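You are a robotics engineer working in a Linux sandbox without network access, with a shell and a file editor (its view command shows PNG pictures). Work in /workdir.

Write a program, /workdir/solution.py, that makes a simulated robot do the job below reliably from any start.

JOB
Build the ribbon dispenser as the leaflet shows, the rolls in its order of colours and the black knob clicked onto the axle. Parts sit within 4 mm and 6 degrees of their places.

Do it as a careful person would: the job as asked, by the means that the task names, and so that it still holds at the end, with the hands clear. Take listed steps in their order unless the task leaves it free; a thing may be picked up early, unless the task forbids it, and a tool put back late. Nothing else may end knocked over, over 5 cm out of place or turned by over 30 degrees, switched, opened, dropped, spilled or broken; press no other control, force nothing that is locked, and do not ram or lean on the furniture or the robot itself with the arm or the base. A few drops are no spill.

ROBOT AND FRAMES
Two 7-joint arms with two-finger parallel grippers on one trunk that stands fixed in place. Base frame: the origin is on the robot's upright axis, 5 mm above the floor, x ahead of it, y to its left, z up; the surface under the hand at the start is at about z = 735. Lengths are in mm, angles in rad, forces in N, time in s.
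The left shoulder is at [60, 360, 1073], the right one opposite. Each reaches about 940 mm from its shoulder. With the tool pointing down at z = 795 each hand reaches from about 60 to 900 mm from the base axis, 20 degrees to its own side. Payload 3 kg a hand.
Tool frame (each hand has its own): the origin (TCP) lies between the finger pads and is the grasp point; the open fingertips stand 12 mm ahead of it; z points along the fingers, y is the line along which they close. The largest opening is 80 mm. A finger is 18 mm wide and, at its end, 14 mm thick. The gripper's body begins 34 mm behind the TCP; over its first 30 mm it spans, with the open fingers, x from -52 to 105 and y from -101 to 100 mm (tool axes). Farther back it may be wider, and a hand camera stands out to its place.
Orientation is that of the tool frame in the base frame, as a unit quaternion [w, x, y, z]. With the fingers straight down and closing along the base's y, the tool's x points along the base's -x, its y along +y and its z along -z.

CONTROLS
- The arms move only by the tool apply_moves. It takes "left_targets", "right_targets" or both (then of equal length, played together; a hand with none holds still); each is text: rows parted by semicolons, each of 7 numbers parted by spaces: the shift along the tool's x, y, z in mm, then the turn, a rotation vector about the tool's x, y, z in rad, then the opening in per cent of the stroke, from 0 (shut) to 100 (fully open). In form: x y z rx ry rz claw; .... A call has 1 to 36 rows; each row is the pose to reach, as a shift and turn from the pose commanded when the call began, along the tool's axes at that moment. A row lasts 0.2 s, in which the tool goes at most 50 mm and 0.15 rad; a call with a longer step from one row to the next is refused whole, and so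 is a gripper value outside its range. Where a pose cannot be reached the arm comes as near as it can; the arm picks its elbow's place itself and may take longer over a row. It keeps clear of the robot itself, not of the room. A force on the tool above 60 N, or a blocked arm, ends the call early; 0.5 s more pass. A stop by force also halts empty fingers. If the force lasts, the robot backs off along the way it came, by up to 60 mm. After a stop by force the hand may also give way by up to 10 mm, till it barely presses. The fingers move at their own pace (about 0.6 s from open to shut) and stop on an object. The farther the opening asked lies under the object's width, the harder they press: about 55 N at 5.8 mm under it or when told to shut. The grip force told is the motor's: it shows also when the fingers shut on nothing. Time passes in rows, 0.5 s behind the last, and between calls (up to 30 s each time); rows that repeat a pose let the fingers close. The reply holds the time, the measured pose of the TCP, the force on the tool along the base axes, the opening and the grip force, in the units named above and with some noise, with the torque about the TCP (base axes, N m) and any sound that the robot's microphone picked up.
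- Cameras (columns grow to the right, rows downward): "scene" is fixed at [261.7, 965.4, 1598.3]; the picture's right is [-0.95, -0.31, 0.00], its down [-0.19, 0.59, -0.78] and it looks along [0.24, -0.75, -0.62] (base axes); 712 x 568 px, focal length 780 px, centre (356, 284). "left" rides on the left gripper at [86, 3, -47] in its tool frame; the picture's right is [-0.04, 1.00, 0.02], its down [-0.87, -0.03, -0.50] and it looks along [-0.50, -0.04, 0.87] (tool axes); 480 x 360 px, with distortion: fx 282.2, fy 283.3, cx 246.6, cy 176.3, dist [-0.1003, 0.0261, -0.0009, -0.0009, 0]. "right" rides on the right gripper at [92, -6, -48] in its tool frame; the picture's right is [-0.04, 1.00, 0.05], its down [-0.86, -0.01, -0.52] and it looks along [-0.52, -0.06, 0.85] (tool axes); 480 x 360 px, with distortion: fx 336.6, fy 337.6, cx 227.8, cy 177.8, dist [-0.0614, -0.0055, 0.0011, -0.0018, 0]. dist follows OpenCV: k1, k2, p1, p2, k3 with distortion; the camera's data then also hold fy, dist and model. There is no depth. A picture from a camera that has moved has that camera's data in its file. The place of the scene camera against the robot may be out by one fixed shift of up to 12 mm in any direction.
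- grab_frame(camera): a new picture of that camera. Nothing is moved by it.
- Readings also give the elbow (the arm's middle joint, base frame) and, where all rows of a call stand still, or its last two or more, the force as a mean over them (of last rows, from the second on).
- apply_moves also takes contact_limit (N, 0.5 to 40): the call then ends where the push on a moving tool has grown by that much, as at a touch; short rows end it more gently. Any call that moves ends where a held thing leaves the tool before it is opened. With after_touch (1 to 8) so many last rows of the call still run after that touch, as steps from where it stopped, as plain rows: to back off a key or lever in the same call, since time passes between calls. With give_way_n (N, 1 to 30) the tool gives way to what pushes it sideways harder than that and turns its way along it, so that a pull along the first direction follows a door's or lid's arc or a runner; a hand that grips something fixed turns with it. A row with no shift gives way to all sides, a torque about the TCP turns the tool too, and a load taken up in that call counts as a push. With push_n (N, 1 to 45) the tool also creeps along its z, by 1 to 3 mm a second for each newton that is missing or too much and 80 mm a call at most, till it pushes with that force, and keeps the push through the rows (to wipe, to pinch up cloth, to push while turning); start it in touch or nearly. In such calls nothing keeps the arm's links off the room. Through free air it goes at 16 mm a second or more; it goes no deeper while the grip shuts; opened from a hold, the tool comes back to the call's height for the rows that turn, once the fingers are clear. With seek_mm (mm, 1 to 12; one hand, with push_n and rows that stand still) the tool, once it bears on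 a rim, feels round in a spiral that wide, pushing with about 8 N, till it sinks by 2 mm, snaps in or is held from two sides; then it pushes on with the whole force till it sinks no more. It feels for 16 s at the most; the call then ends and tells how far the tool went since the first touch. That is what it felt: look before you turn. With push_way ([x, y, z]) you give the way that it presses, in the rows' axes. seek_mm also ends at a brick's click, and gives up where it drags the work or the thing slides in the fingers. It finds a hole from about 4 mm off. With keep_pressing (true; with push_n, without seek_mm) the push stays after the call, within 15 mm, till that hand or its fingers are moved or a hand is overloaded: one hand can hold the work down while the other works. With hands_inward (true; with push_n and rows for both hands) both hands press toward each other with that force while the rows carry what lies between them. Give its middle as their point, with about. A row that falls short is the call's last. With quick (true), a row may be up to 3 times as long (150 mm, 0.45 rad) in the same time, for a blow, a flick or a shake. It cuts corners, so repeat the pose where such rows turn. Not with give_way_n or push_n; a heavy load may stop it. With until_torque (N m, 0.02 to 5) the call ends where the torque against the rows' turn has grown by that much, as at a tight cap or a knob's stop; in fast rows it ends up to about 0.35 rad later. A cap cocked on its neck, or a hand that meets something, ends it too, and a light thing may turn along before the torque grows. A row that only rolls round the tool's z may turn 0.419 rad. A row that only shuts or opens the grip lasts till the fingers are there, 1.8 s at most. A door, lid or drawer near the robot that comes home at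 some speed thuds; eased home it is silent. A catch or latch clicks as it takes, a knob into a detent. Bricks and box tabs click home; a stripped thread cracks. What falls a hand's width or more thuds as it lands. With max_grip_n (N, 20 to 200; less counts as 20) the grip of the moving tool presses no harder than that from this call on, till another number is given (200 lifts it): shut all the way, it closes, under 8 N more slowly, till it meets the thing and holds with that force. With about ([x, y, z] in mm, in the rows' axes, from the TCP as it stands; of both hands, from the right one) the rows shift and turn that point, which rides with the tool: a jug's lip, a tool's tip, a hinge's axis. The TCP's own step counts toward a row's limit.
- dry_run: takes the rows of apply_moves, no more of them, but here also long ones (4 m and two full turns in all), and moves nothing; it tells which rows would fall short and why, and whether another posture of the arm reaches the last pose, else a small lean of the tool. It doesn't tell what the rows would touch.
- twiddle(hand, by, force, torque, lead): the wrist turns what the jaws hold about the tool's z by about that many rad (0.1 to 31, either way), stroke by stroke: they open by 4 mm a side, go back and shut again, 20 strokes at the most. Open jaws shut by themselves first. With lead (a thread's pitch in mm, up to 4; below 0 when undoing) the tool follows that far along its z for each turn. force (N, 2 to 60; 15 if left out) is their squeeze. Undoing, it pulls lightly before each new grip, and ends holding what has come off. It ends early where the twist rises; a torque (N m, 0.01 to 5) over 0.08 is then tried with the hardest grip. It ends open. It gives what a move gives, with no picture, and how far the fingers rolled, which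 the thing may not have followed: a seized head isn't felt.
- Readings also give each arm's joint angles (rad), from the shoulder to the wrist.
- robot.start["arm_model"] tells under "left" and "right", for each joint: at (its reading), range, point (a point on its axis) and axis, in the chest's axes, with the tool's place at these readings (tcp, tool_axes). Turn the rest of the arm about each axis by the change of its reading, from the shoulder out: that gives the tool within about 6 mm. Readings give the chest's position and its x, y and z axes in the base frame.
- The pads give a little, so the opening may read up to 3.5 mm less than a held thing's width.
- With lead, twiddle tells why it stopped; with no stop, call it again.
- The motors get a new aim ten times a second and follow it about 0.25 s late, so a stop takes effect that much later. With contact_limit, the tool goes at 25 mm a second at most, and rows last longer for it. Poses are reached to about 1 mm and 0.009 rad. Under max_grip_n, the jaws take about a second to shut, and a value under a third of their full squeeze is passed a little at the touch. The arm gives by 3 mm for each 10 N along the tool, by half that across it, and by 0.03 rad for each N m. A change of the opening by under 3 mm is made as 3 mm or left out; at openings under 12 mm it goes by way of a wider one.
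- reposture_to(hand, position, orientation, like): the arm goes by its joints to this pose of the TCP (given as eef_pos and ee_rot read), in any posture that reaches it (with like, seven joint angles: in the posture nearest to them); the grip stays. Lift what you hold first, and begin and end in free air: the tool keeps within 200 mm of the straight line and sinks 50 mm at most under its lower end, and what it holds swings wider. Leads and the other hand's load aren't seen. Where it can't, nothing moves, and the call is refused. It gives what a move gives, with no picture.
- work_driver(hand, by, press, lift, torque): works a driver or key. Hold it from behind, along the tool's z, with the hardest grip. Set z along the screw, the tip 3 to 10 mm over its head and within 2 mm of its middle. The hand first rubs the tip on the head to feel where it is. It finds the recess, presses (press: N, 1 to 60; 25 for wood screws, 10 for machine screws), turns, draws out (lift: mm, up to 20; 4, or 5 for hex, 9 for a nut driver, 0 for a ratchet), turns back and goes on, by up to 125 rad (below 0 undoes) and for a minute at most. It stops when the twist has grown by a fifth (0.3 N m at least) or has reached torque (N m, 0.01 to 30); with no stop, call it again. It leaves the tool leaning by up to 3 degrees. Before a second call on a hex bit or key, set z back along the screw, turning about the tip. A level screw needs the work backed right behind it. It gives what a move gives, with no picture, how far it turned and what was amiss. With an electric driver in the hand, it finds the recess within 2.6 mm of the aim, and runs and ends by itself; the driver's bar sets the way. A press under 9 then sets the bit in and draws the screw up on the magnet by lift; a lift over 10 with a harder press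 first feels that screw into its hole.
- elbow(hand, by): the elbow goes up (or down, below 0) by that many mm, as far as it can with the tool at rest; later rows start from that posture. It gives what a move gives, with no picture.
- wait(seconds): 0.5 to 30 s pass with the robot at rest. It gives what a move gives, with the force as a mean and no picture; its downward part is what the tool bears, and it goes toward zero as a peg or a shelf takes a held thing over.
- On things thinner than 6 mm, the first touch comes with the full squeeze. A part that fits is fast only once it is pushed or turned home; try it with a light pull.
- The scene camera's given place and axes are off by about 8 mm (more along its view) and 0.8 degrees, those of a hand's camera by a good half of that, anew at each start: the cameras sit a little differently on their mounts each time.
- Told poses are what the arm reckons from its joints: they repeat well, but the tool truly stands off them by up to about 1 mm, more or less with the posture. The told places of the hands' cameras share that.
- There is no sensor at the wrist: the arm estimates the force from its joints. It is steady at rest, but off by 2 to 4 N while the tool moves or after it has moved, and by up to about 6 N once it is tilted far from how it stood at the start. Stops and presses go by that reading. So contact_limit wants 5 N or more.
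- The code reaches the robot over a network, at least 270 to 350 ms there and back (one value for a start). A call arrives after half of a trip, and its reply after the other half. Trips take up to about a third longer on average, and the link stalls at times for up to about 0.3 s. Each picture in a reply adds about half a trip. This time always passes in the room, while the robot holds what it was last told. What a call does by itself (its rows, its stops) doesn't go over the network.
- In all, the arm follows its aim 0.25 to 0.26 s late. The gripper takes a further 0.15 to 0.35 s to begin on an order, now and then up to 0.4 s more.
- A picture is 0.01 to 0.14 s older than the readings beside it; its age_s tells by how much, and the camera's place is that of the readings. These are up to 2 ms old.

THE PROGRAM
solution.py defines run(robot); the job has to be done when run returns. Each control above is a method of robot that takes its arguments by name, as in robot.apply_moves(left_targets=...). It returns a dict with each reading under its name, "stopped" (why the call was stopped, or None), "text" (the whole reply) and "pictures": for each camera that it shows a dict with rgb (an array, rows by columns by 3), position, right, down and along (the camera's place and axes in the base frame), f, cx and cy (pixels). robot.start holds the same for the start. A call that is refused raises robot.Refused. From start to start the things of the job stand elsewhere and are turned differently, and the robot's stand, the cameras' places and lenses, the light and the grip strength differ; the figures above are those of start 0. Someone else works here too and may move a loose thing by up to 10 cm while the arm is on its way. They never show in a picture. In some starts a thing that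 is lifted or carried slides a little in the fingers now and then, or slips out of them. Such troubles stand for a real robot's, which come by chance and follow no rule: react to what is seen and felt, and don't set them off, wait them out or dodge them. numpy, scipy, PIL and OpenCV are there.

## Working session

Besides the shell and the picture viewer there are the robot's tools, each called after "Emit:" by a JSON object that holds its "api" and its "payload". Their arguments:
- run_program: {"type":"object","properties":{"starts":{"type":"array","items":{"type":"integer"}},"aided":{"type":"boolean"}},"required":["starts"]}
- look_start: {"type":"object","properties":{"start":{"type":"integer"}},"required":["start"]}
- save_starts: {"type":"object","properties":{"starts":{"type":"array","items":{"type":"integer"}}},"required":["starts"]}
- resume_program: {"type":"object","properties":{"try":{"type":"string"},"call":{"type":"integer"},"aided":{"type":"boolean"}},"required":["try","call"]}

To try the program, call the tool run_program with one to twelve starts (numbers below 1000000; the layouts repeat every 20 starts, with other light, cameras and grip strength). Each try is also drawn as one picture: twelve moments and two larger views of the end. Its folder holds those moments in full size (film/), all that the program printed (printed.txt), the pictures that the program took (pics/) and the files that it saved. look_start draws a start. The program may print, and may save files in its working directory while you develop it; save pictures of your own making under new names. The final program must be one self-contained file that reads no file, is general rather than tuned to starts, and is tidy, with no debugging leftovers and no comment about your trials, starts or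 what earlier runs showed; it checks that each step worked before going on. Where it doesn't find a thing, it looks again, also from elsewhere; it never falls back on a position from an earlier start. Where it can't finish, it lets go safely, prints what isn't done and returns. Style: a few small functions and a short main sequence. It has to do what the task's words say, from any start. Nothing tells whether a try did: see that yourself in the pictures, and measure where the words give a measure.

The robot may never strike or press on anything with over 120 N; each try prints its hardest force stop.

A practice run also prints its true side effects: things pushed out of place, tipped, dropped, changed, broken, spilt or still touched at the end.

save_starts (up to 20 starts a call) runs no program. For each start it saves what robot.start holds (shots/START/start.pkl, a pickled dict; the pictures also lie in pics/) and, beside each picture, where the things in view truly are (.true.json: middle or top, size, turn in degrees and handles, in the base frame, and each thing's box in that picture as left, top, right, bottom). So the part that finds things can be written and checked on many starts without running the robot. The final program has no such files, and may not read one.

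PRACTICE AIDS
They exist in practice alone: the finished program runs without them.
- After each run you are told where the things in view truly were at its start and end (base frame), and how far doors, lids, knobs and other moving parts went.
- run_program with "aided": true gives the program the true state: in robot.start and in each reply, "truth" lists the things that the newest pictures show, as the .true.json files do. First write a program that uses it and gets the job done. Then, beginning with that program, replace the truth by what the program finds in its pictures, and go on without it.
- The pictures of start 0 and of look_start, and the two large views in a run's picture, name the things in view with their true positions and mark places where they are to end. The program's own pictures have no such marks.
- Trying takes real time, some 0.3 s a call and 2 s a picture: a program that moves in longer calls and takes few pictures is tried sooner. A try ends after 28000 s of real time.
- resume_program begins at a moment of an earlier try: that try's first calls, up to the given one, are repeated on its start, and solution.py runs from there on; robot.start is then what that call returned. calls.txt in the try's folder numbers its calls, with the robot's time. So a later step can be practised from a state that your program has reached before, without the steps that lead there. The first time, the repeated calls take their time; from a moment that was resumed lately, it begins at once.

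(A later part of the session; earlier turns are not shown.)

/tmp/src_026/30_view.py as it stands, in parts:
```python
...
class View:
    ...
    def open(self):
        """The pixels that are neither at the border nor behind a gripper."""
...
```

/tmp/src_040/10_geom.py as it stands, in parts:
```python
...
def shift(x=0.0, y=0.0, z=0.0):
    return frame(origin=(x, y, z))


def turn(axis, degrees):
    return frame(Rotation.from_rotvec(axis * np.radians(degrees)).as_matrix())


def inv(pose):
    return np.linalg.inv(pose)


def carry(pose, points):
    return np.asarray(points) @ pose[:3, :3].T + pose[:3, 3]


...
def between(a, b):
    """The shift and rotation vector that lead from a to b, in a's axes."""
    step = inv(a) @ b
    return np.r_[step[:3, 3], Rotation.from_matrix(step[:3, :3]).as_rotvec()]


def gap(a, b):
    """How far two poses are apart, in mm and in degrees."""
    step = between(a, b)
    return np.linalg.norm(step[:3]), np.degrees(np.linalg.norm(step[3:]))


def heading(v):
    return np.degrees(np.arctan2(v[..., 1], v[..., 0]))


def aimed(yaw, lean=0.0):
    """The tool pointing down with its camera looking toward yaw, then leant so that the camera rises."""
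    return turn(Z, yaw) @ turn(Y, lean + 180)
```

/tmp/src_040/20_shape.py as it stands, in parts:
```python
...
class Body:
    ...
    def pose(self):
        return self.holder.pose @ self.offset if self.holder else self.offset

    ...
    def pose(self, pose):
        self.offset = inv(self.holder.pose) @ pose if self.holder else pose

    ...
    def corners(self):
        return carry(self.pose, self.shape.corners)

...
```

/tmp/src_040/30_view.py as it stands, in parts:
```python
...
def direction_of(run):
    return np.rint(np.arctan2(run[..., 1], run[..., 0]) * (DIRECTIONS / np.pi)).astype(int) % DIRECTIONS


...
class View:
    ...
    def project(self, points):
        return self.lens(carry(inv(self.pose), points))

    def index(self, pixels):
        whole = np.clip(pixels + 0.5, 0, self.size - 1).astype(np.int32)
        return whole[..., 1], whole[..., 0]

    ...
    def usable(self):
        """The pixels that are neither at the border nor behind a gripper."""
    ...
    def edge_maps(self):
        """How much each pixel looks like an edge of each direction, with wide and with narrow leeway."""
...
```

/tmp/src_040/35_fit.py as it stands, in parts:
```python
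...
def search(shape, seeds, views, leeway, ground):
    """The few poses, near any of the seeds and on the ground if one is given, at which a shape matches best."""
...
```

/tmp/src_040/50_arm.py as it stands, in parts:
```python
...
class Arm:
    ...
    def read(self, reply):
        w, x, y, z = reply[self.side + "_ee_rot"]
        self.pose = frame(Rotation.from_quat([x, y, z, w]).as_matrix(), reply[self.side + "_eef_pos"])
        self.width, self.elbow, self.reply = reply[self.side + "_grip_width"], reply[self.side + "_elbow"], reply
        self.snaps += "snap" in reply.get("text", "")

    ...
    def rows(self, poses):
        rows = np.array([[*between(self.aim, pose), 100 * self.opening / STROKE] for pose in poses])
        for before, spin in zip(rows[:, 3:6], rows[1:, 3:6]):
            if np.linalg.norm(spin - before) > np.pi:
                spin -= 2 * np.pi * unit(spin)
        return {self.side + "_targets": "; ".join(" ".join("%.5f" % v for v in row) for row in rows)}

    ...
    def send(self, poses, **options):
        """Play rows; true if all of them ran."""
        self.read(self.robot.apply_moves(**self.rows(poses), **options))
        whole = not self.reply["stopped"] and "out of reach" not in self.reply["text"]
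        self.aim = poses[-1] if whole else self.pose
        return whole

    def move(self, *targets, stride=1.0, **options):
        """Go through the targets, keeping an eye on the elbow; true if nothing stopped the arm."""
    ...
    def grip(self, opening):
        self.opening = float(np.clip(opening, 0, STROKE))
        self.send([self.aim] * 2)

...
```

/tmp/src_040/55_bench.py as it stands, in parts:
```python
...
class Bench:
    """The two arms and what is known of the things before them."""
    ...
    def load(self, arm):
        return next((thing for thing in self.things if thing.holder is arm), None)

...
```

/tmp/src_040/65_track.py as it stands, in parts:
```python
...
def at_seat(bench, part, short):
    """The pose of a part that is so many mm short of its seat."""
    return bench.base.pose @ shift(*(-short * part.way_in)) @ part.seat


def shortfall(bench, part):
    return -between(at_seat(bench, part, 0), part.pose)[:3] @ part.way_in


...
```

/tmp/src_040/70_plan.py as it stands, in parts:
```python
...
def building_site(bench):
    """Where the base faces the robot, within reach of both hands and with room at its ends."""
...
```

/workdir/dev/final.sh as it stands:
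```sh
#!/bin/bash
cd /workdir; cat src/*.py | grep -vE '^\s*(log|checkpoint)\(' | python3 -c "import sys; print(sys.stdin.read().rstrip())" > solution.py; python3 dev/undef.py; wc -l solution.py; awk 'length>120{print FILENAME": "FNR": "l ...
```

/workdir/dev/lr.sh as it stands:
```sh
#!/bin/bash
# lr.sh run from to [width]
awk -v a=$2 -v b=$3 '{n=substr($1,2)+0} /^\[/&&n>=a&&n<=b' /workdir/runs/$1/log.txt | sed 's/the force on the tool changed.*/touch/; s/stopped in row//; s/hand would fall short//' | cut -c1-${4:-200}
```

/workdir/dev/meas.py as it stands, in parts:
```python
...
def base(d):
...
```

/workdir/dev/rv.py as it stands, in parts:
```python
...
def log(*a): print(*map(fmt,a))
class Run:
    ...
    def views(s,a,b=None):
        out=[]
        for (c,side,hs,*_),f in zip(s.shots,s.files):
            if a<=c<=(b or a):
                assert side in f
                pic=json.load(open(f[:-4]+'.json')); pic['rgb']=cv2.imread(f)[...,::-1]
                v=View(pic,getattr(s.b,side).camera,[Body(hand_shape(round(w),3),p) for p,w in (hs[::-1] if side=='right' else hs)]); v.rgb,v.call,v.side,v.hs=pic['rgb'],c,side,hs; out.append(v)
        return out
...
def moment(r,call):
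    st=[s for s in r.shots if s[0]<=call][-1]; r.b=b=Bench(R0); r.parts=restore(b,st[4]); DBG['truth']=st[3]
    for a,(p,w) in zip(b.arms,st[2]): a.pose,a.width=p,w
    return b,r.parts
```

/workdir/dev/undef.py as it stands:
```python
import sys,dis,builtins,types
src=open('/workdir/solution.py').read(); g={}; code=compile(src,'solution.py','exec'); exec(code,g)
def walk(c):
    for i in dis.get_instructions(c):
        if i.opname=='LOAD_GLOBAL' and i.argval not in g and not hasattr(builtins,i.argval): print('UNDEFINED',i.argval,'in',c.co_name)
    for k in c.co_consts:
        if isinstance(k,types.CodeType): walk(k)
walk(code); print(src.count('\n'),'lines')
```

View /workdir/runs/042_start137/film.png

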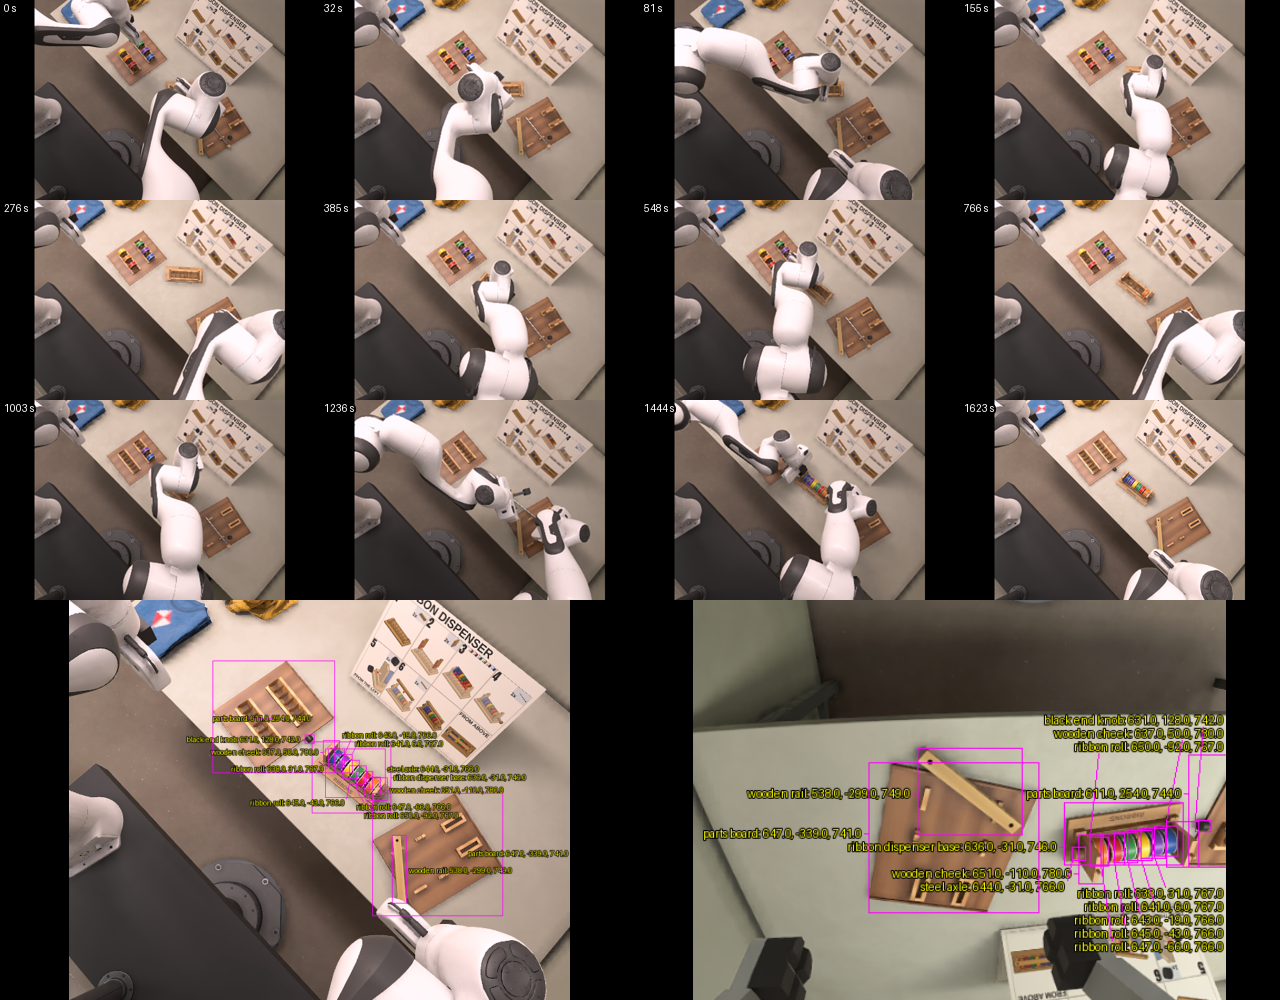

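```bash
cd /workdir && cat > /tmp/k.py <<'E'
exec(open('/workdir/dev/rv.py').read())
import re,sys
for d in sorted(glob.glob('/workdir/runs/0[2-4]*_start*')):
    n=d.split('/')[-1]
    if int(n[:3]) not in (26,28,36,40,42): continue
    try: L=open(d+'/log.txt').read().split('\n'); r=Run(n)
    except Exception as e: continue
    out=[]
    for i,l in enumerate(L):
        if re.search(r'at \[ *-2\d\.',l) or re.search(r'at \[ *-19\.',l):
            m=next(x for x in L[i:] if '] in ' in x); c=int(m[1:].split()[0]); b,parts=moment(r,c); k=parts[9]; ax=parts[8]
            rear=turn(Z,heading(ax.way_in))@shift((ax.shape.corners@ax.way_in).min())
            end=at_seat(b,ax,0)@rear@aimed(0,-30)@shift(9,0,-10)
            y=(b.right.pose[:3,3]-end[:3,3])@b.base.pose[:3,0]
            off=between(at_seat(b,k,0),k.pose)
            out.append(f"short {shortfall(b,k):.1f} back {y:.1f} sum {shortfall(b,k)+y:.1f} lat {off[1]:.1f} {off[2]:.1f}")
    print(n,' | '.join(out),'SNAP' if any('heard: snap' in l for l in L) else '')
E
python3 /tmp/k.py
cat > solution.py <<'E'
def run(robot):
    r = robot.start
    print(r["text"])
    for k in range(2):
        r = robot.apply_moves(left_targets="0 0 0 0 0 0 0; 0 0 0 0 0 0 0", right_targets="0 0 0 0 0 0 0; 0 0 0 0 0 0 0")
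        print(r["left_eef_pos"], r["left_wrist_force"], r["right_eef_pos"], r["right_wrist_force"], [l for l in r["text"].split("\n") if not l.startswith(("left_", "right_", "clock", "chest"))])
E
```

```text
026_start14 short 3.1 back -0.3 sum 2.7 lat 1.3 0.1 SNAP
026_start18 short 2.4 back 0.7 sum 3.1 lat 1.1 -0.0 SNAP
026_start22 short 3.4 back -0.5 sum 2.9 lat 0.4 -0.0 SNAP
026_start32 short 2.0 back 0.1 sum 2.1 lat 1.0 0.2 SNAP
026_start4 short 2.6 back -1.0 sum 1.6 lat 0.9 -0.1 SNAP
026_start7 short 2.4 back -0.7 sum 1.7 lat 0.8 1.3 SNAP
028_start100 short 2.2 back -0.4 sum 1.8 lat 0.6 0.0 SNAP
028_start103 short 3.2 back 0.0 sum 3.2 lat -0.5 0.1 SNAP
028_start108 short 2.2 back 0.1 sum 2.3 lat 1.2 0.1 SNAP
028_start109 short 1.4 back -0.9 sum 0.5 lat 0.3 0.6 SNAP
028_start119 short 2.5 back -0.8 sum 1.7 lat 0.8 -0.2 SNAP
036_start121 short 3.9 back -0.2 sum 3.8 lat 1.4 -0.2 SNAP
036_start122 short 2.4 back -0.5 sum 1.9 lat 0.7 0.7 SNAP
036_start125 short 2.6 back 0.1 sum 2.7 lat 0.8 -0.4 SNAP
036_start127 short 4.1 back -0.2 sum 3.9 lat 0.9 1.2 SNAP
036_start130 short 3.2 back -0.6 sum 2.6 lat 1.2 0.1 SNAP
036_start131 short 3.7 back -0.8 sum 3.0 lat 1.0 0.7 SNAP
040_start125 short 2.3 back 0.0 sum 2.3 lat 1.3 -0.4 SNAP
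040_start128 short 1.8 back -0.4 sum 1.4 lat 0.7 -0.6 SNAP
040_start133 short 2.5 back -1.0 sum 1.5 lat 0.9 -0.5 SNAP
040_start134 short 3.5 back -0.2 sum 3.3 lat 0.3 0.1 SNAP
040_start139 short 3.1 back -1.3 sum 1.8 lat 1.0 0.3 SNAP
040_start142 short 2.1 back -0.8 sum 1.3 lat 0.5 -0.2 SNAP
042_start135 short 2.0 back 0.5 sum 2.5 lat 0.8 -0.3 SNAP
042_start136 short 3.1 back -0.2 sum 2.9 lat 0.7 -0.1 SNAP
042_start137 short 9.5 back -0.4 sum 9.1 lat 1.0 0.2 | short 2.7 back 0.8 sum 3.5 lat 3.1 -0.1 
042_start138  
042_start201 short 2.5 back 0.2 sum 2.8 lat 0.6 0.4 SNAP
042_start204 short 2.6 back -0.5 sum 2.1 lat 1.9 -0.3 SNAP
```

Emit:
{"api": "resume_program", "payload": {"try": "042_start137", "call": 709}}

```text
start 137: the program ran to its end; ended at 1478 s after 2 calls; force stops 0; side effects: ribbon cheek0 is still touched; ribbon axle is still touched; ribbon knob is still touched; picture: runs/043_start137/film.png
truly, at the start (base frame, mm): ribbon dispenser base middle [670.0, -72.0, 746.0], turned 136.0 degrees; ribbon roll middle [660.0, 186.0, 763.0], turned 168.0 degrees; ribbon roll middle [666.0, 235.0, 763.0], turned 170.0 degrees; ribbon roll middle [567.0, 322.0, 763.0], turned 176.0 degrees; ribbon roll middle [672.0, 284.0, 763.0], turned 169.0 degrees; ribbon roll middle [555.0, 224.0, 763.0], turned 140.0 degrees; ribbon roll middle [561.0, 273.0, 763.0], turned 144.0 degrees; wooden cheek middle [737.0, -315.0, 777.0], turned 74.0 degrees; wooden cheek middle [717.0, -388.0, 777.0], turned -105.0 degrees; steel axle middle [619.0, -350.0, 749.0], turned 172.0 degrees; wooden rail middle [538.0, -299.0, 749.0], turned -132.0 degrees; black end knob middle [645.0, -419.0, 745.0], turned -85.0 degrees; parts board middle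 [611.0, 254.0, 744.0], turned -97.0 degrees; parts board middle [647.0, -339.0, 741.0], turned -106.0 degrees
truly, at the end (base frame, mm): ribbon dispenser base middle [640.0, -33.0, 746.0], turned -85.0 degrees; ribbon roll middle [643.0, 28.0, 767.0], turned 4.0 degrees; ribbon roll middle [645.0, 4.0, 767.0], turned 4.0 degrees; ribbon roll middle [647.0, -21.0, 766.0], turned 2.0 degrees; ribbon roll middle [649.0, -44.0, 766.0], turned 3.0 degrees; ribbon roll middle [651.0, -69.0, 767.0], turned -2.0 degrees; ribbon roll middle [653.0, -94.0, 767.0], turned -2.0 degrees; wooden cheek middle [642.0, 46.0, 781.0], turned 95.0 degrees; wooden cheek middle [654.0, -109.0, 782.0], turned -85.0 degrees; steel axle middle [649.0, -32.0, 768.0], turned -178.0 degrees; parts board middle [611.0, 254.0, 744.0], turned -97.0 degrees; parts board middle [647.0, -339.0, 741.0], turned -106.0 degrees; leaflet middle [957.0, -22.0, 864.0], turned -89.0 degrees
clock: 1475.8
left_eef_pos: [641.2, 64.9, 771.8]
left_ee_rot: [0.157, 0.661, 0.719, -0.143]
left_wrist_force: [-8.8, 46.1, 5.8]
left_ft_torque: [0.04, -0.33, -0.24]
left_grip_width: 19.8
left_gripper_force: 27.2
left_joint angles: [-0.511, 1.166, 0.942, 1.848, -0.946, 0.517, -0.642]
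left_elbow: [363.2, 453.1, 1153.1]
right_eef_pos: [658.3, -144.7, 771.1]
right_ee_rot: [-0.17, 0.705, -0.666, -0.176]
right_wrist_force: [5.7, -43.8, 0.7]
right_ft_torque: [-0.35, 0.41, 0.18]
right_grip_width: 0.0
right_gripper_force: 21.0
right_joint angles: [0.258, 0.726, 0.024, 1.855, 0.867, 0.627, -2.084]
right_elbow: [322.0, -289.1, 1253.8]
left joints allow a turn about the tool's z of: [3.142, -3.84]
right joints allow a turn about the tool's z of: [4.189, -2.618]
chest position: [-0.2, 0.1, 1073.0]
chest axes: [[1.0, 0.0, 0.0002], [0.0, 1.0, 0.0], [-0.0002, 0.0, 1.0]]
[641.3, 64.9, 771.8] [-8.4, 45.9, 5.5] [658.3, -144.7, 771.1] [5.7, -43.6, 0.8] ["left joints allow a turn about the tool's z of: [3.142, -3.84]", "right joints allow a turn about the tool's z of: [4.189, -2.618]"]
[641.3, 64.9, 771.8] [-8.1, 45.8, 5.6] [658.3, -144.7, 771.2] [5.6, -43.5, 0.8] ["left joints allow a turn about the tool's z of: [3.142, -3.84]", "right joints allow a turn about the tool's z of: [4.189, -2.618]"]
```

```bash
cd /workdir && cat src/10_geom.py | head -30 | tail -18 && python3 - <<'E'
import glob
src=''.join(open(f).read() for f in sorted(glob.glob('/workdir/src/*.py')))
open('/workdir/solution.py','w').write(src+'''
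def log(*a): pass
def run(robot):
    np.set_printoptions(precision=1, suppress=True)
    robot.start["pictures"] = {s: dict(right=X, down=Y, along=Z, position=X) for s in ("left", "right")}
    bench = Bench(robot); left, right = bench.arms; left.opening = right.opening = 0
    way = turn(Z, -85)[:3, 0]
    def show(tag, r): print(tag, r["left_eef_pos"], r["left_wrist_force"], r["right_eef_pos"], r["right_wrist_force"], r["stopped"], [l for l in r["text"].split("\\n") if not l.startswith(("left", "right", "clock", "chest"))])
    left.send([shift(*(-25.5 * way)) @ left.aim] * 2, **right.rows([shift(*(25.5 * way)) @ right.aim] * 2)); show("back", left.reply)
    right.read(left.reply); right.aim = right.pose
    left.grip(33); show("open", left.reply)
    left.move(shift(z=40) @ left.aim, stride=0.3); show("up", left.reply)
    s = shift(*(13 * way)) @ right.aim
    right.move(s, shift(z=50) @ s, stride=0.3); show("right", right.reply); print(between(right.aim, right.pose))
''')
E
python3 - <<'E'
exec(open('/workdir/dev/rv.py').read())
r=Run('042_start137')
for c,side,hs,tr,st in r.shots:
    if c>600 and st: print(c,side,[np.round(gap(a[0],h[0]),1).tolist() for a,h in zip(st['arms'],hs)],end='; ')
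E
```

```text
import cv2
import numpy as np
from scipy.linalg import block_diag
from scipy.optimize import linear_sum_assignment
from scipy.spatial import ConvexHull
from scipy.spatial.transform import Rotation

# ---------------------------------------------------------------- poses (4 x 4, mm)

X, Y, Z = np.eye(3)
SAME = np.eye(4)


def unit(v):
    return v / (np.linalg.norm(v, axis=-1, keepdims=True) + 1e-12)


606 left [[0.6, 0.2], [0.4, 0.1]]; 607 right [[0.6, 0.2], [0.4, 0.1]]; 614 right [[0.4, 0.0], [0.5, 0.3]]; 617 right [[0.4, 0.0], [0.3, 0.2]]; 623 right [[0.4, 0.0], [0.5, 0.3]]; 626 right [[0.4, 0.0], [0.4, 0.1]]; 629 right [[0.4, 0.0], [0.7, 0.1]]; 632 right [[0.4, 0.0], [0.4, 0.2]]; 635 right [[0.4, 0.0], [0.3, 0.2]]; 644 right [[0.4, 0.0], [0.9, 0.4]]; 651 right [[0.4, 0.0], [0.6, 0.3]]; 654 right [[0.4, 0.0], [0.3, 0.3]]; 657 right [[0.4, 0.0], [0.3, 0.2]]; 660 right [[0.4, 0.0], [0.4, 0.1]]; 665 left [[0.2, 0.2], [0.2, 0.2]]; 673 left [[0.4, 0.1], [0.2, 0.2]]; 675 left [[0.9, 0.2], [0.2, 0.2]]; 679 right [[0.9, 0.2], [0.2, 0.3]]; 686 left [[0.0, 0.0], [0.9, 0.1]]; 687 right [[0.0, 0.0], [0.9, 0.1]]; 691 left [[3.7, 0.4], [0.9, 0.1]]; 692 right [[3.7, 0.4], [0.9, 0.1]]; 
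```

Emit:
{"api": "resume_program", "payload": {"try": "042_start137", "call": 709}}

```text
start 137: the program ran to its end; ended at 1483 s after 4 calls; force stops 0; side effects: the hand isn't clear of ribbon cheek0; picture: runs/044_start137/film.png
truly, at the start (base frame, mm): ribbon dispenser base middle [670.0, -72.0, 746.0], turned 136.0 degrees; ribbon roll middle [660.0, 186.0, 763.0], turned 168.0 degrees; ribbon roll middle [666.0, 235.0, 763.0], turned 170.0 degrees; ribbon roll middle [567.0, 322.0, 763.0], turned 176.0 degrees; ribbon roll middle [672.0, 284.0, 763.0], turned 169.0 degrees; ribbon roll middle [555.0, 224.0, 763.0], turned 140.0 degrees; ribbon roll middle [561.0, 273.0, 763.0], turned 144.0 degrees; wooden cheek middle [737.0, -315.0, 777.0], turned 74.0 degrees; wooden cheek middle [717.0, -388.0, 777.0], turned -105.0 degrees; steel axle middle [619.0, -350.0, 749.0], turned 172.0 degrees; wooden rail middle [538.0, -299.0, 749.0], turned -132.0 degrees; black end knob middle [645.0, -419.0, 745.0], turned -85.0 degrees; parts board middle [611.0, 254.0, 744.0], turned -97.0 degrees; parts board middle [647.0, -339.0, 741.0], turned -106.0 degrees
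truly, at the end (base frame, mm): ribbon dispenser base middle [636.0, -31.0, 746.0], turned -84.0 degrees; ribbon roll middle [637.0, 31.0, 767.0], turned 6.0 degrees; ribbon roll middle [640.0, 6.0, 767.0], turned 6.0 degrees; ribbon roll middle [642.0, -19.0, 766.0], turned 6.0 degrees; ribbon roll middle [645.0, -43.0, 766.0], turned 5.0 degrees; ribbon roll middle [647.0, -66.0, 766.0], turned 6.0 degrees; ribbon roll middle [649.0, -92.0, 767.0], turned 6.0 degrees; wooden cheek middle [636.0, 51.0, 780.0], turned 95.0 degrees; wooden cheek middle [651.0, -110.0, 780.0], turned -84.0 degrees; steel axle middle [644.0, -31.0, 766.0], turned -175.0 degrees; wooden rail middle [538.0, -299.0, 749.0], turned -132.0 degrees; black end knob middle [634.0, 84.0, 740.0], turned -38.0 degrees; parts board middle [611.0, 254.0, 744.0], turned -97.0 degrees; parts board middle [647.0, -339.0, 741.0], turned -106.0 degrees; leaflet middle [957.0, -22.0, 864.0], turned -89.0 degrees
back [635.2, 68.9, 771.5] [-1.7, -0.1, 0.8] [654.4, -144.3, 768.9] [0.7, -0.5, 1.0] None []
open [635.2, 69.1, 771.5] [-1.7, -0.1, 1.1] [654.4, -144.4, 768.9] [0.7, -0.5, 1.0] None []
up [635.1, 70.5, 811.6] [-1.6, 0.1, -0.4] [654.4, -144.3, 769.0] [0.4, 0.2, 1.3] None []
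right [635.2, 70.2, 811.3] [-1.7, 0.0, 0.0] [655.1, -157.0, 818.9] [0.5, -0.7, 0.7] None []
[-0.2  0.4  0.1 -0.   0.   0. ]
```

```bash
cd /workdir && dev/final.sh >/dev/null; python3 - <<'E'
exec(open('/workdir/dev/rv.py').read())
r=Run('042_start137')
for c,side,hs,tr,st in r.shots[-5:]:
    print(c,side,[(a[0][:3,3].round(1),h[0][:3,3].round(1),round(h[1])) for a,h in zip(st['arms'],hs)])
    print('   ',[(t['name'][:12],t['centre']) for t in tr if any(w in t['name'] for w in ('axle','knob','base'))])
E
grep -E "^\[(68[0-9]|69[0-3]|71[0-9]) " runs/042_start137/log.txt | grep -vE "follow|squeeze" | cut -c1-250; sed -n '680,713p' runs/042_start137/calls.txt | awk '{printf "%s:%s:%s ",$1,$2,substr($4,1,4)}'
```

```text
679 right [(array([631.2,  92.9, 770.8]), array([631.7,  92.2, 770.9]), 20), (array([523.5, -55.2, 940.5]), array([523.7, -55.1, 940.4]), 80)]
    [('ribbon dispe', [634.0, -28.0, 746.0]), ('steel axle', [641.0, -29.0, 766.0]), ('black end kn', [632.0, 89.0, 767.0])]
686 left [(array([634.5,  79.3, 771.1]), array([634.5,  79.3, 771.1]), 20), (array([ 651.9, -139. ,  770.1]), array([ 652.4, -139.5,  770.5]), 0)]
    [('ribbon dispe', [634.0, -26.0, 746.0]), ('steel axle', [642.0, -32.0, 766.0]), ('black end kn', [635.0, 75.0, 767.0])]
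687 right [(array([634.5,  79.3, 771.1]), array([634.5,  79.3, 771.1]), 20), (array([ 651.9, -139. ,  770.1]), array([ 652.4, -139.5,  770.5]), 0)]
    [('ribbon dispe', [634.0, -26.0, 746.0]), ('steel axle', [642.0, -32.0, 766.0]), ('black end kn', [635.0, 75.0, 767.0])]
691 left [(array([636.2,  70.2, 770.9]), array([636.3,  73.9, 770.7]), 20), (array([ 651.9, -139. ,  770.1]), array([ 652.4, -139.5,  770.5]), 0)]
    [('ribbon dispe', [634.0, -26.0, 746.0]), ('steel axle', [643.0, -37.0, 766.0]), ('black end kn', [636.0, 70.0, 767.0])]
692 right [(array([636.2,  70.2, 770.9]), array([636.3,  73.9, 770.7]), 20), (array([ 651.9, -139. ,  770.1]), array([ 652.4, -139.5,  770.5]), 0)]
    [('ribbon dispe', [634.0, -26.0, 746.0]), ('steel axle', [643.0, -37.0, 766.0]), ('black end kn', [636.0, 70.0, 767.0])]
[683 1440s] backed [0.74 0.52 0.33]
[684 1441s]    at [-20.6  -0.2   0.1   0.    0.1   0. ]
[685 1444s]    move: {'contact_limit': 11} stopped in row 9 (left hand): touch;  l[-2.2  -1.   -0.2   0.15 -0.34  0.12][634.  79. 771.]
[687 1444s] in [-8.3  1.7  0.2 -0.   0.6  0.4] base s0.75 e[-0.1 -1.4 -0.2]
[689 1449s]    at [-20.8   1.4  -0.1   0.2  -0.5  -0.1]
[692 1452s] in [-3.   3.  -0.1  0.2 -0.4  0. ] base s0.76 e[-0.1 -1.7 -0.2]
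[713 1482s] TROUBLE the right arm stopped short (out of reach)
680:1430.0:dry_ 681:1434.0:appl 682:1438.5:appl 683:1440.3:appl 684:1441.4:appl 685:1444.0:appl 686:1444.3:grab 687:1444.8:grab 688:1448.1:appl 689:1449.3:appl 690:1451.9:appl 691:1452.2:grab 692:1452.8:grab 693:1455.8:appl 694:1457.0:appl 695:1458.3:appl 696:1459.5:appl 697:1460.8:appl 698:1462.0:appl 699:1463.3:appl 700:1464.6:appl 701:1465.8:appl 702:1467.0:appl 703:1468.3:appl 704:1469.6:appl 705:1470.9:appl 706:1472.1:appl 707:1473.4:appl 708:1474.6:appl 709:1475.8:appl 710:1477.1:appl 711:1478.7:appl 712:1480.4:appl 713:1482.4:appl 
```

```bash
cd /workdir && cat > /tmp/k2.py <<'E'
import re,glob,numpy as np
A=[]
for d in sorted(glob.glob('/workdir/runs/0[2-4]*_start*')):
    n=d.split('/')[-1]
    if int(n[:3]) not in (24,25,26,28,36,40,42): continue
    try: L=open(d+'/log.txt').read().split('\n')
    except Exception: continue
    for i,l in enumerate(L):
        if re.search(r'at \[ *-(2\d|19)\.',l):
            s=next(x for x in L[i::-1] if '] sight' in x); m=next(x for x in L[i:] if '] in ' in x)
            e=lambda x: [float(v) for v in re.search(r' e\[([^\]]*)\]',x).group(1).split()]
            try: A.append(e(s)[:2]+e(m)[:2]+[float(re.search(r'at \[([^\]]*)\]',l).group(1).split()[1]),float(re.search(r'in \[([^\]]*)\]',m).group(1).split()[1])])
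            except Exception: pass
            break
A=np.array(A); print(len(A),'sight x,y | in x,y | at lat, in lat'); print(A.mean(0).round(2),A.std(0).round(2))
E
python3 /tmp/k2.py; grep -n "other(" src/*.py | wc -l; grep -n "\.other(" src/*.py | cut -c1-140; ls runs/042_start138/pics | sed -n '36,44p' | tr '\n' ' '; dev/lr.sh 042_start138 0 156 120 | grep -E "wall|plan base|find base" 
```

```text
33 sight x,y | in x,y | at lat, in lat
[-0.02  0.07  0.3  -1.35 -0.04  0.28] [0.64 0.52 0.64 0.57 0.41 0.53]
12
src/55_bench.py:90:        return Relief(tall + [self.other(arm).hand()], self.table + HEADROOM).grown(22)
src/55_bench.py:136:        return View(picture, arm.camera, [arm.hand(3), self.other(arm).hand(3)])
src/55_bench.py:149:                + 20 * ramp(arm.sign * (poses[:, 1] - self.other(arm).pose[1]) @ [0, 0, -180, 1], 280, 200))
src/55_bench.py:159:        self.park(self.other(arm))
src/60_survey.py:92:    bench.park(bench.other(arm))
src/60_survey.py:145:        bench.park(bench.other(arm))
src/80_hand.py:57:    other, grip, views = bench.other(arm), arm.pose[:3, 3], []
src/80_hand.py:79:        bench.park(bench.other(arm))
src/80_hand.py:92:        bench.park(bench.other(arm))
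src/80_hand.py:120:    bench.park(bench.other(arm))
src/80_hand.py:132:    bench.park(bench.other(arm))
054_left.png 059_left.json 059_left.png 062_left.json 062_left.png 069_right.json 069_right.png 072_right.json 072_right.png [28 38s] find base s0.70 True 300 0.59 [ 692.9 -110.8  725.3] [ 0.97 -0.25 -0.  ]
[28 38s] wall 763.00 -1.00 0.67
[28 38s] wall -796.00 -0.50 0.71
[79 146s] wall 757.00 -1.00 0.68
[79 146s] wall -793.00 -1.00 0.71
[114 265s] plan base w59 r(689,-108,755 y-195 l0 d600 r99)>r(660,-50,755 y-270 l-0 d598 r18)
[144 327s] find base s0.95 e[-0.4 -1.1 -0.7] True 25 0.63 [660.4 -50.1 730.6] [-0. -1. -0.]
```

```bash
cd /workdir && python3 - <<'E'
exec(open('/workdir/dev/rv.py').read())
r=Run('042_start138')
ims=[]
for (c,side,hs,tr,st),f in zip(r.shots,r.files):
    if 159<=c<=177:
        print(c,side,[(t['name'][-5:],t['centre']) for t in tr if 'cheek' in t['name'] or 'base' in t['name']]); ims.append(cv2.imread(f)[::-1,::-1])
cv2.imwrite('/tmp/a.png',np.hstack(ims[:3]))
E
```

```text
159 right [(' base', [653.0, -49.0, 746.0]), ('cheek', [825.0, -397.0, 778.0]), ('cheek', [818.0, -476.0, 778.0])]
167 right [(' base', [653.0, -49.0, 746.0]), ('cheek', [462.0, 26.0, 446.0]), ('cheek', [818.0, -476.0, 778.0])]
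174 right [(' base', [653.0, -49.0, 746.0]), ('cheek', [135.0, 141.0, 51.0]), ('cheek', [818.0, -476.0, 778.0])]
177 right [(' base', [653.0, -49.0, 746.0]), ('cheek', [135.0, 141.0, 51.0]), ('cheek', [818.0, -476.0, 778.0])]
```

View /tmp/a.png

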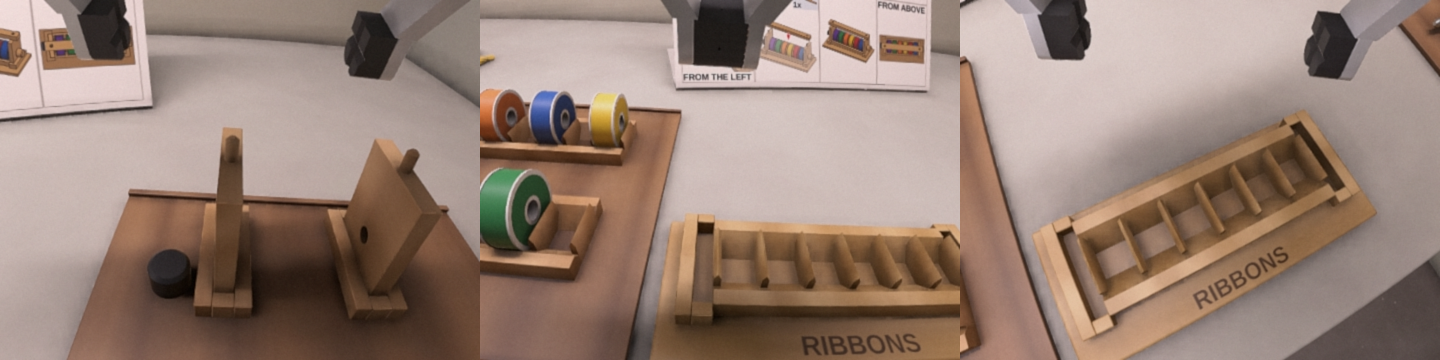

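```bash
cd /workdir && cat > /tmp/d.py <<'E'
import re,glob,numpy as np,pickle
n_runs=0
for d in sorted(glob.glob('/workdir/runs/0[1-4]*_start*')):
    n=d.split('/')[-1]
    try: L=open(d+'/log.txt').read().split('\n')
    except Exception: continue
    if not any('wall' in l or 'felt' in l for l in L[:12]): continue
    n_runs+=1
    for i,l in enumerate(L):
        if 'left the tool' in l:
            p=np.array(re.findall(r'\[([^\]]*)\]',l)[-1].split(),float); t=int(l.split()[1][:-2])
            k=next((x for x in L[i::-1] if '] pick ' in x),None)
            if not k: continue
            name=re.search(r'pick (.*?) s\d',k).group(1); t0=int(k.split()[1][:-2])
            f=next((x for x in L[i:] if f'find {name} ' in x and ' True ' in x),None)
            q=np.array(re.findall(r'\[([^\]]*)\]',f)[-2].split(),float) if f else p*0
            print(n,name,f'{t-t0}s after pick',p,'moved',(q-p).round())
print(n_runs)
E
python3 /tmp/d.py
```

```text
021_start11 base 11s after pick [ 760. -164.  801.] moved [ -1.   2. -54.]
021_start11 base 12s after pick [ 760. -164.  811.] moved [ -1.   2. -64.]
021_start11 rail 12s after pick [ 595. -507.  906.] moved [   8.   24. -144.]
025_start15 knob 12s after pick [ 634. -375.  910.] moved [  68.    2. -149.]
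025_start17 yellow roll 14s after pick [619. -20. 881.] moved [-140.   44. -139.]
026_start18 purple roll 13s after pick [637. -17. 862.] moved [-36. -81. -96.]
028_start100 knob 13s after pick [ 547. -264.  895.] moved [  34.  -59. -146.]
028_start109 base 12s after pick [717. -12. 889.] moved [  12.    3. -160.]
036_start121 base 12s after pick [629. -62. 785.] moved [ -2.  -1. -53.]
036_start121 base 13s after pick [629. -63. 794.] moved [ -2.   0. -62.]Traceback (most recent call last):
  File "/tmp/d.py", line 11, in <module>
    p=np.array(re.findall(r'\[([^\]]*)\]',l)[-1].split(),float); t=int(l.split()[1][:-2])
ValueError: could not convert string to float: '314s'
```

```bash
cd /workdir && cat > /tmp/e.py <<'E'
exec(open('/workdir/dev/rv.py').read())
log=lambda *a:None
last={}
for d in sorted(glob.glob('/workdir/runs/0[2-4]*_start*')):
    n=d.split('/')[-1]
    try:
        if 'wall' in open(d+'/log.txt').read(600) and pickle.load(open(d+'/ck.pkl','rb'))[0]: last[int(n.split('start')[1])%20]=n
    except Exception: pass
out={}
for k,n in sorted(last.items()):
    r=Run(n); b=r.b; views=r.views(1,40)[:10]
    front=min(t.corners[:,0].min() for t in (b.base,*b.boards))
    lines=[shift(x,0,b.table)@turn(Z,90+a) for x in range(300,700,3) for a in np.linspace(-12,12,25)]
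    cs=np.vstack([t.corners for t in (b.base,*b.boards)])
    lines=[l for l in lines if carry(inv(l),cs)[:,1].max()<-5]
    points,sums=np.array([carry(l,np.c_[-400:401:10]*X) for l in lines]),np.zeros((2,len(lines)))
    for v in views:
        px=v.project(points); at=v.index(px); e=v.edge_maps[1][(direction_of(np.gradient(px,axis=1)),*at)]
        sums+=(e*v.usable[at]).sum(1),v.usable[at].sum(1)
    s=sums[0]/(sums[1]+15); l=lines[np.argmax(s)]; site=building_site(b); out[k]=(n,l)
    D=lambda p:-carry(inv(l),p)[...,1]
    print(k,n,f'edge {l[0,3]:.0f} q{s.max():.2f} boards {D(b.boards[0].corners).min():.0f} {D(b.boards[1].corners).min():.0f} leaflet {D(b.leaflet.corners).min():.0f} site {site[:2,3].round()} {heading(site[:3,0]):.0f} depth {D(site[:3,3]):.0f}')
pickle.dump(out,open('/tmp/edges.pkl','wb'))
E
python3 /tmp/e.py
```

```text
0 028_start100 edge 417 q0.75 boards 25 18 leaflet 413 site [590. -10.] -90 depth 173
1 042_start201 edge 435 q0.83 boards 49 39 leaflet 393 site [610. -40.] -90 depth 172
2 040_start142 edge 528 q0.91 boards 23 13 leaflet 366 site [600.  90.] -90 depth 75
3 028_start103 edge 474 q0.85 boards 36 34 leaflet 398 site [610.   0.] -130 depth 136
4 042_start204 edge 570 q0.92 boards 31 93 leaflet 330 site [670. -60.] -90 depth 102
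5 040_start125 edge 420 q0.88 boards 46 72 leaflet 403 site [620.  10.] -90 depth 200
7 036_start127 edge 522 q0.79 boards 44 88 leaflet 393 site [650.  30.] -90 depth 126
8 040_start128 edge 474 q0.86 boards 24 45 leaflet 387 site [620.  50.] -75 depth 148
9 028_start109 edge 495 q0.83 boards 14 62 leaflet 390 site [610.  10.] -90 depth 114
10 036_start130 edge 525 q0.73 boards 32 39 leaflet 357 site [600. -60.] -100 depth 80
11 036_start131 edge 549 q0.84 boards 36 64 leaflet 372 site [680. -80.] -110 depth 134
12 026_start32 edge 411 q0.88 boards 37 107 leaflet 404 site [580.  30.] -80 depth 166
13 040_start133 edge 495 q0.75 boards 50 28 leaflet 407 site [610. -10.] -90 depth 114
14 040_start134 edge 570 q0.87 boards 38 50 leaflet 402 site [700. -30.] -105 depth 129
15 042_start135 edge 414 q0.81 boards 29 49 leaflet 413 site [610. -10.] -90 depth 196
16 042_start136 edge 423 q0.82 boards 56 20 leaflet 361 site [ 530. -130.] -115 depth 116
17 042_start137 edge 432 q0.88 boards 35 58 leaflet 425 site [640. -30.] -85 depth 208
18 042_start138 edge 558 q0.79 boards 35 41 leaflet 380 site [660. -50.] -90 depth 103
19 040_start139 edge 597 q0.87 boards 41 51 leaflet 387 site [690.  60.] -85 depth 98
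```

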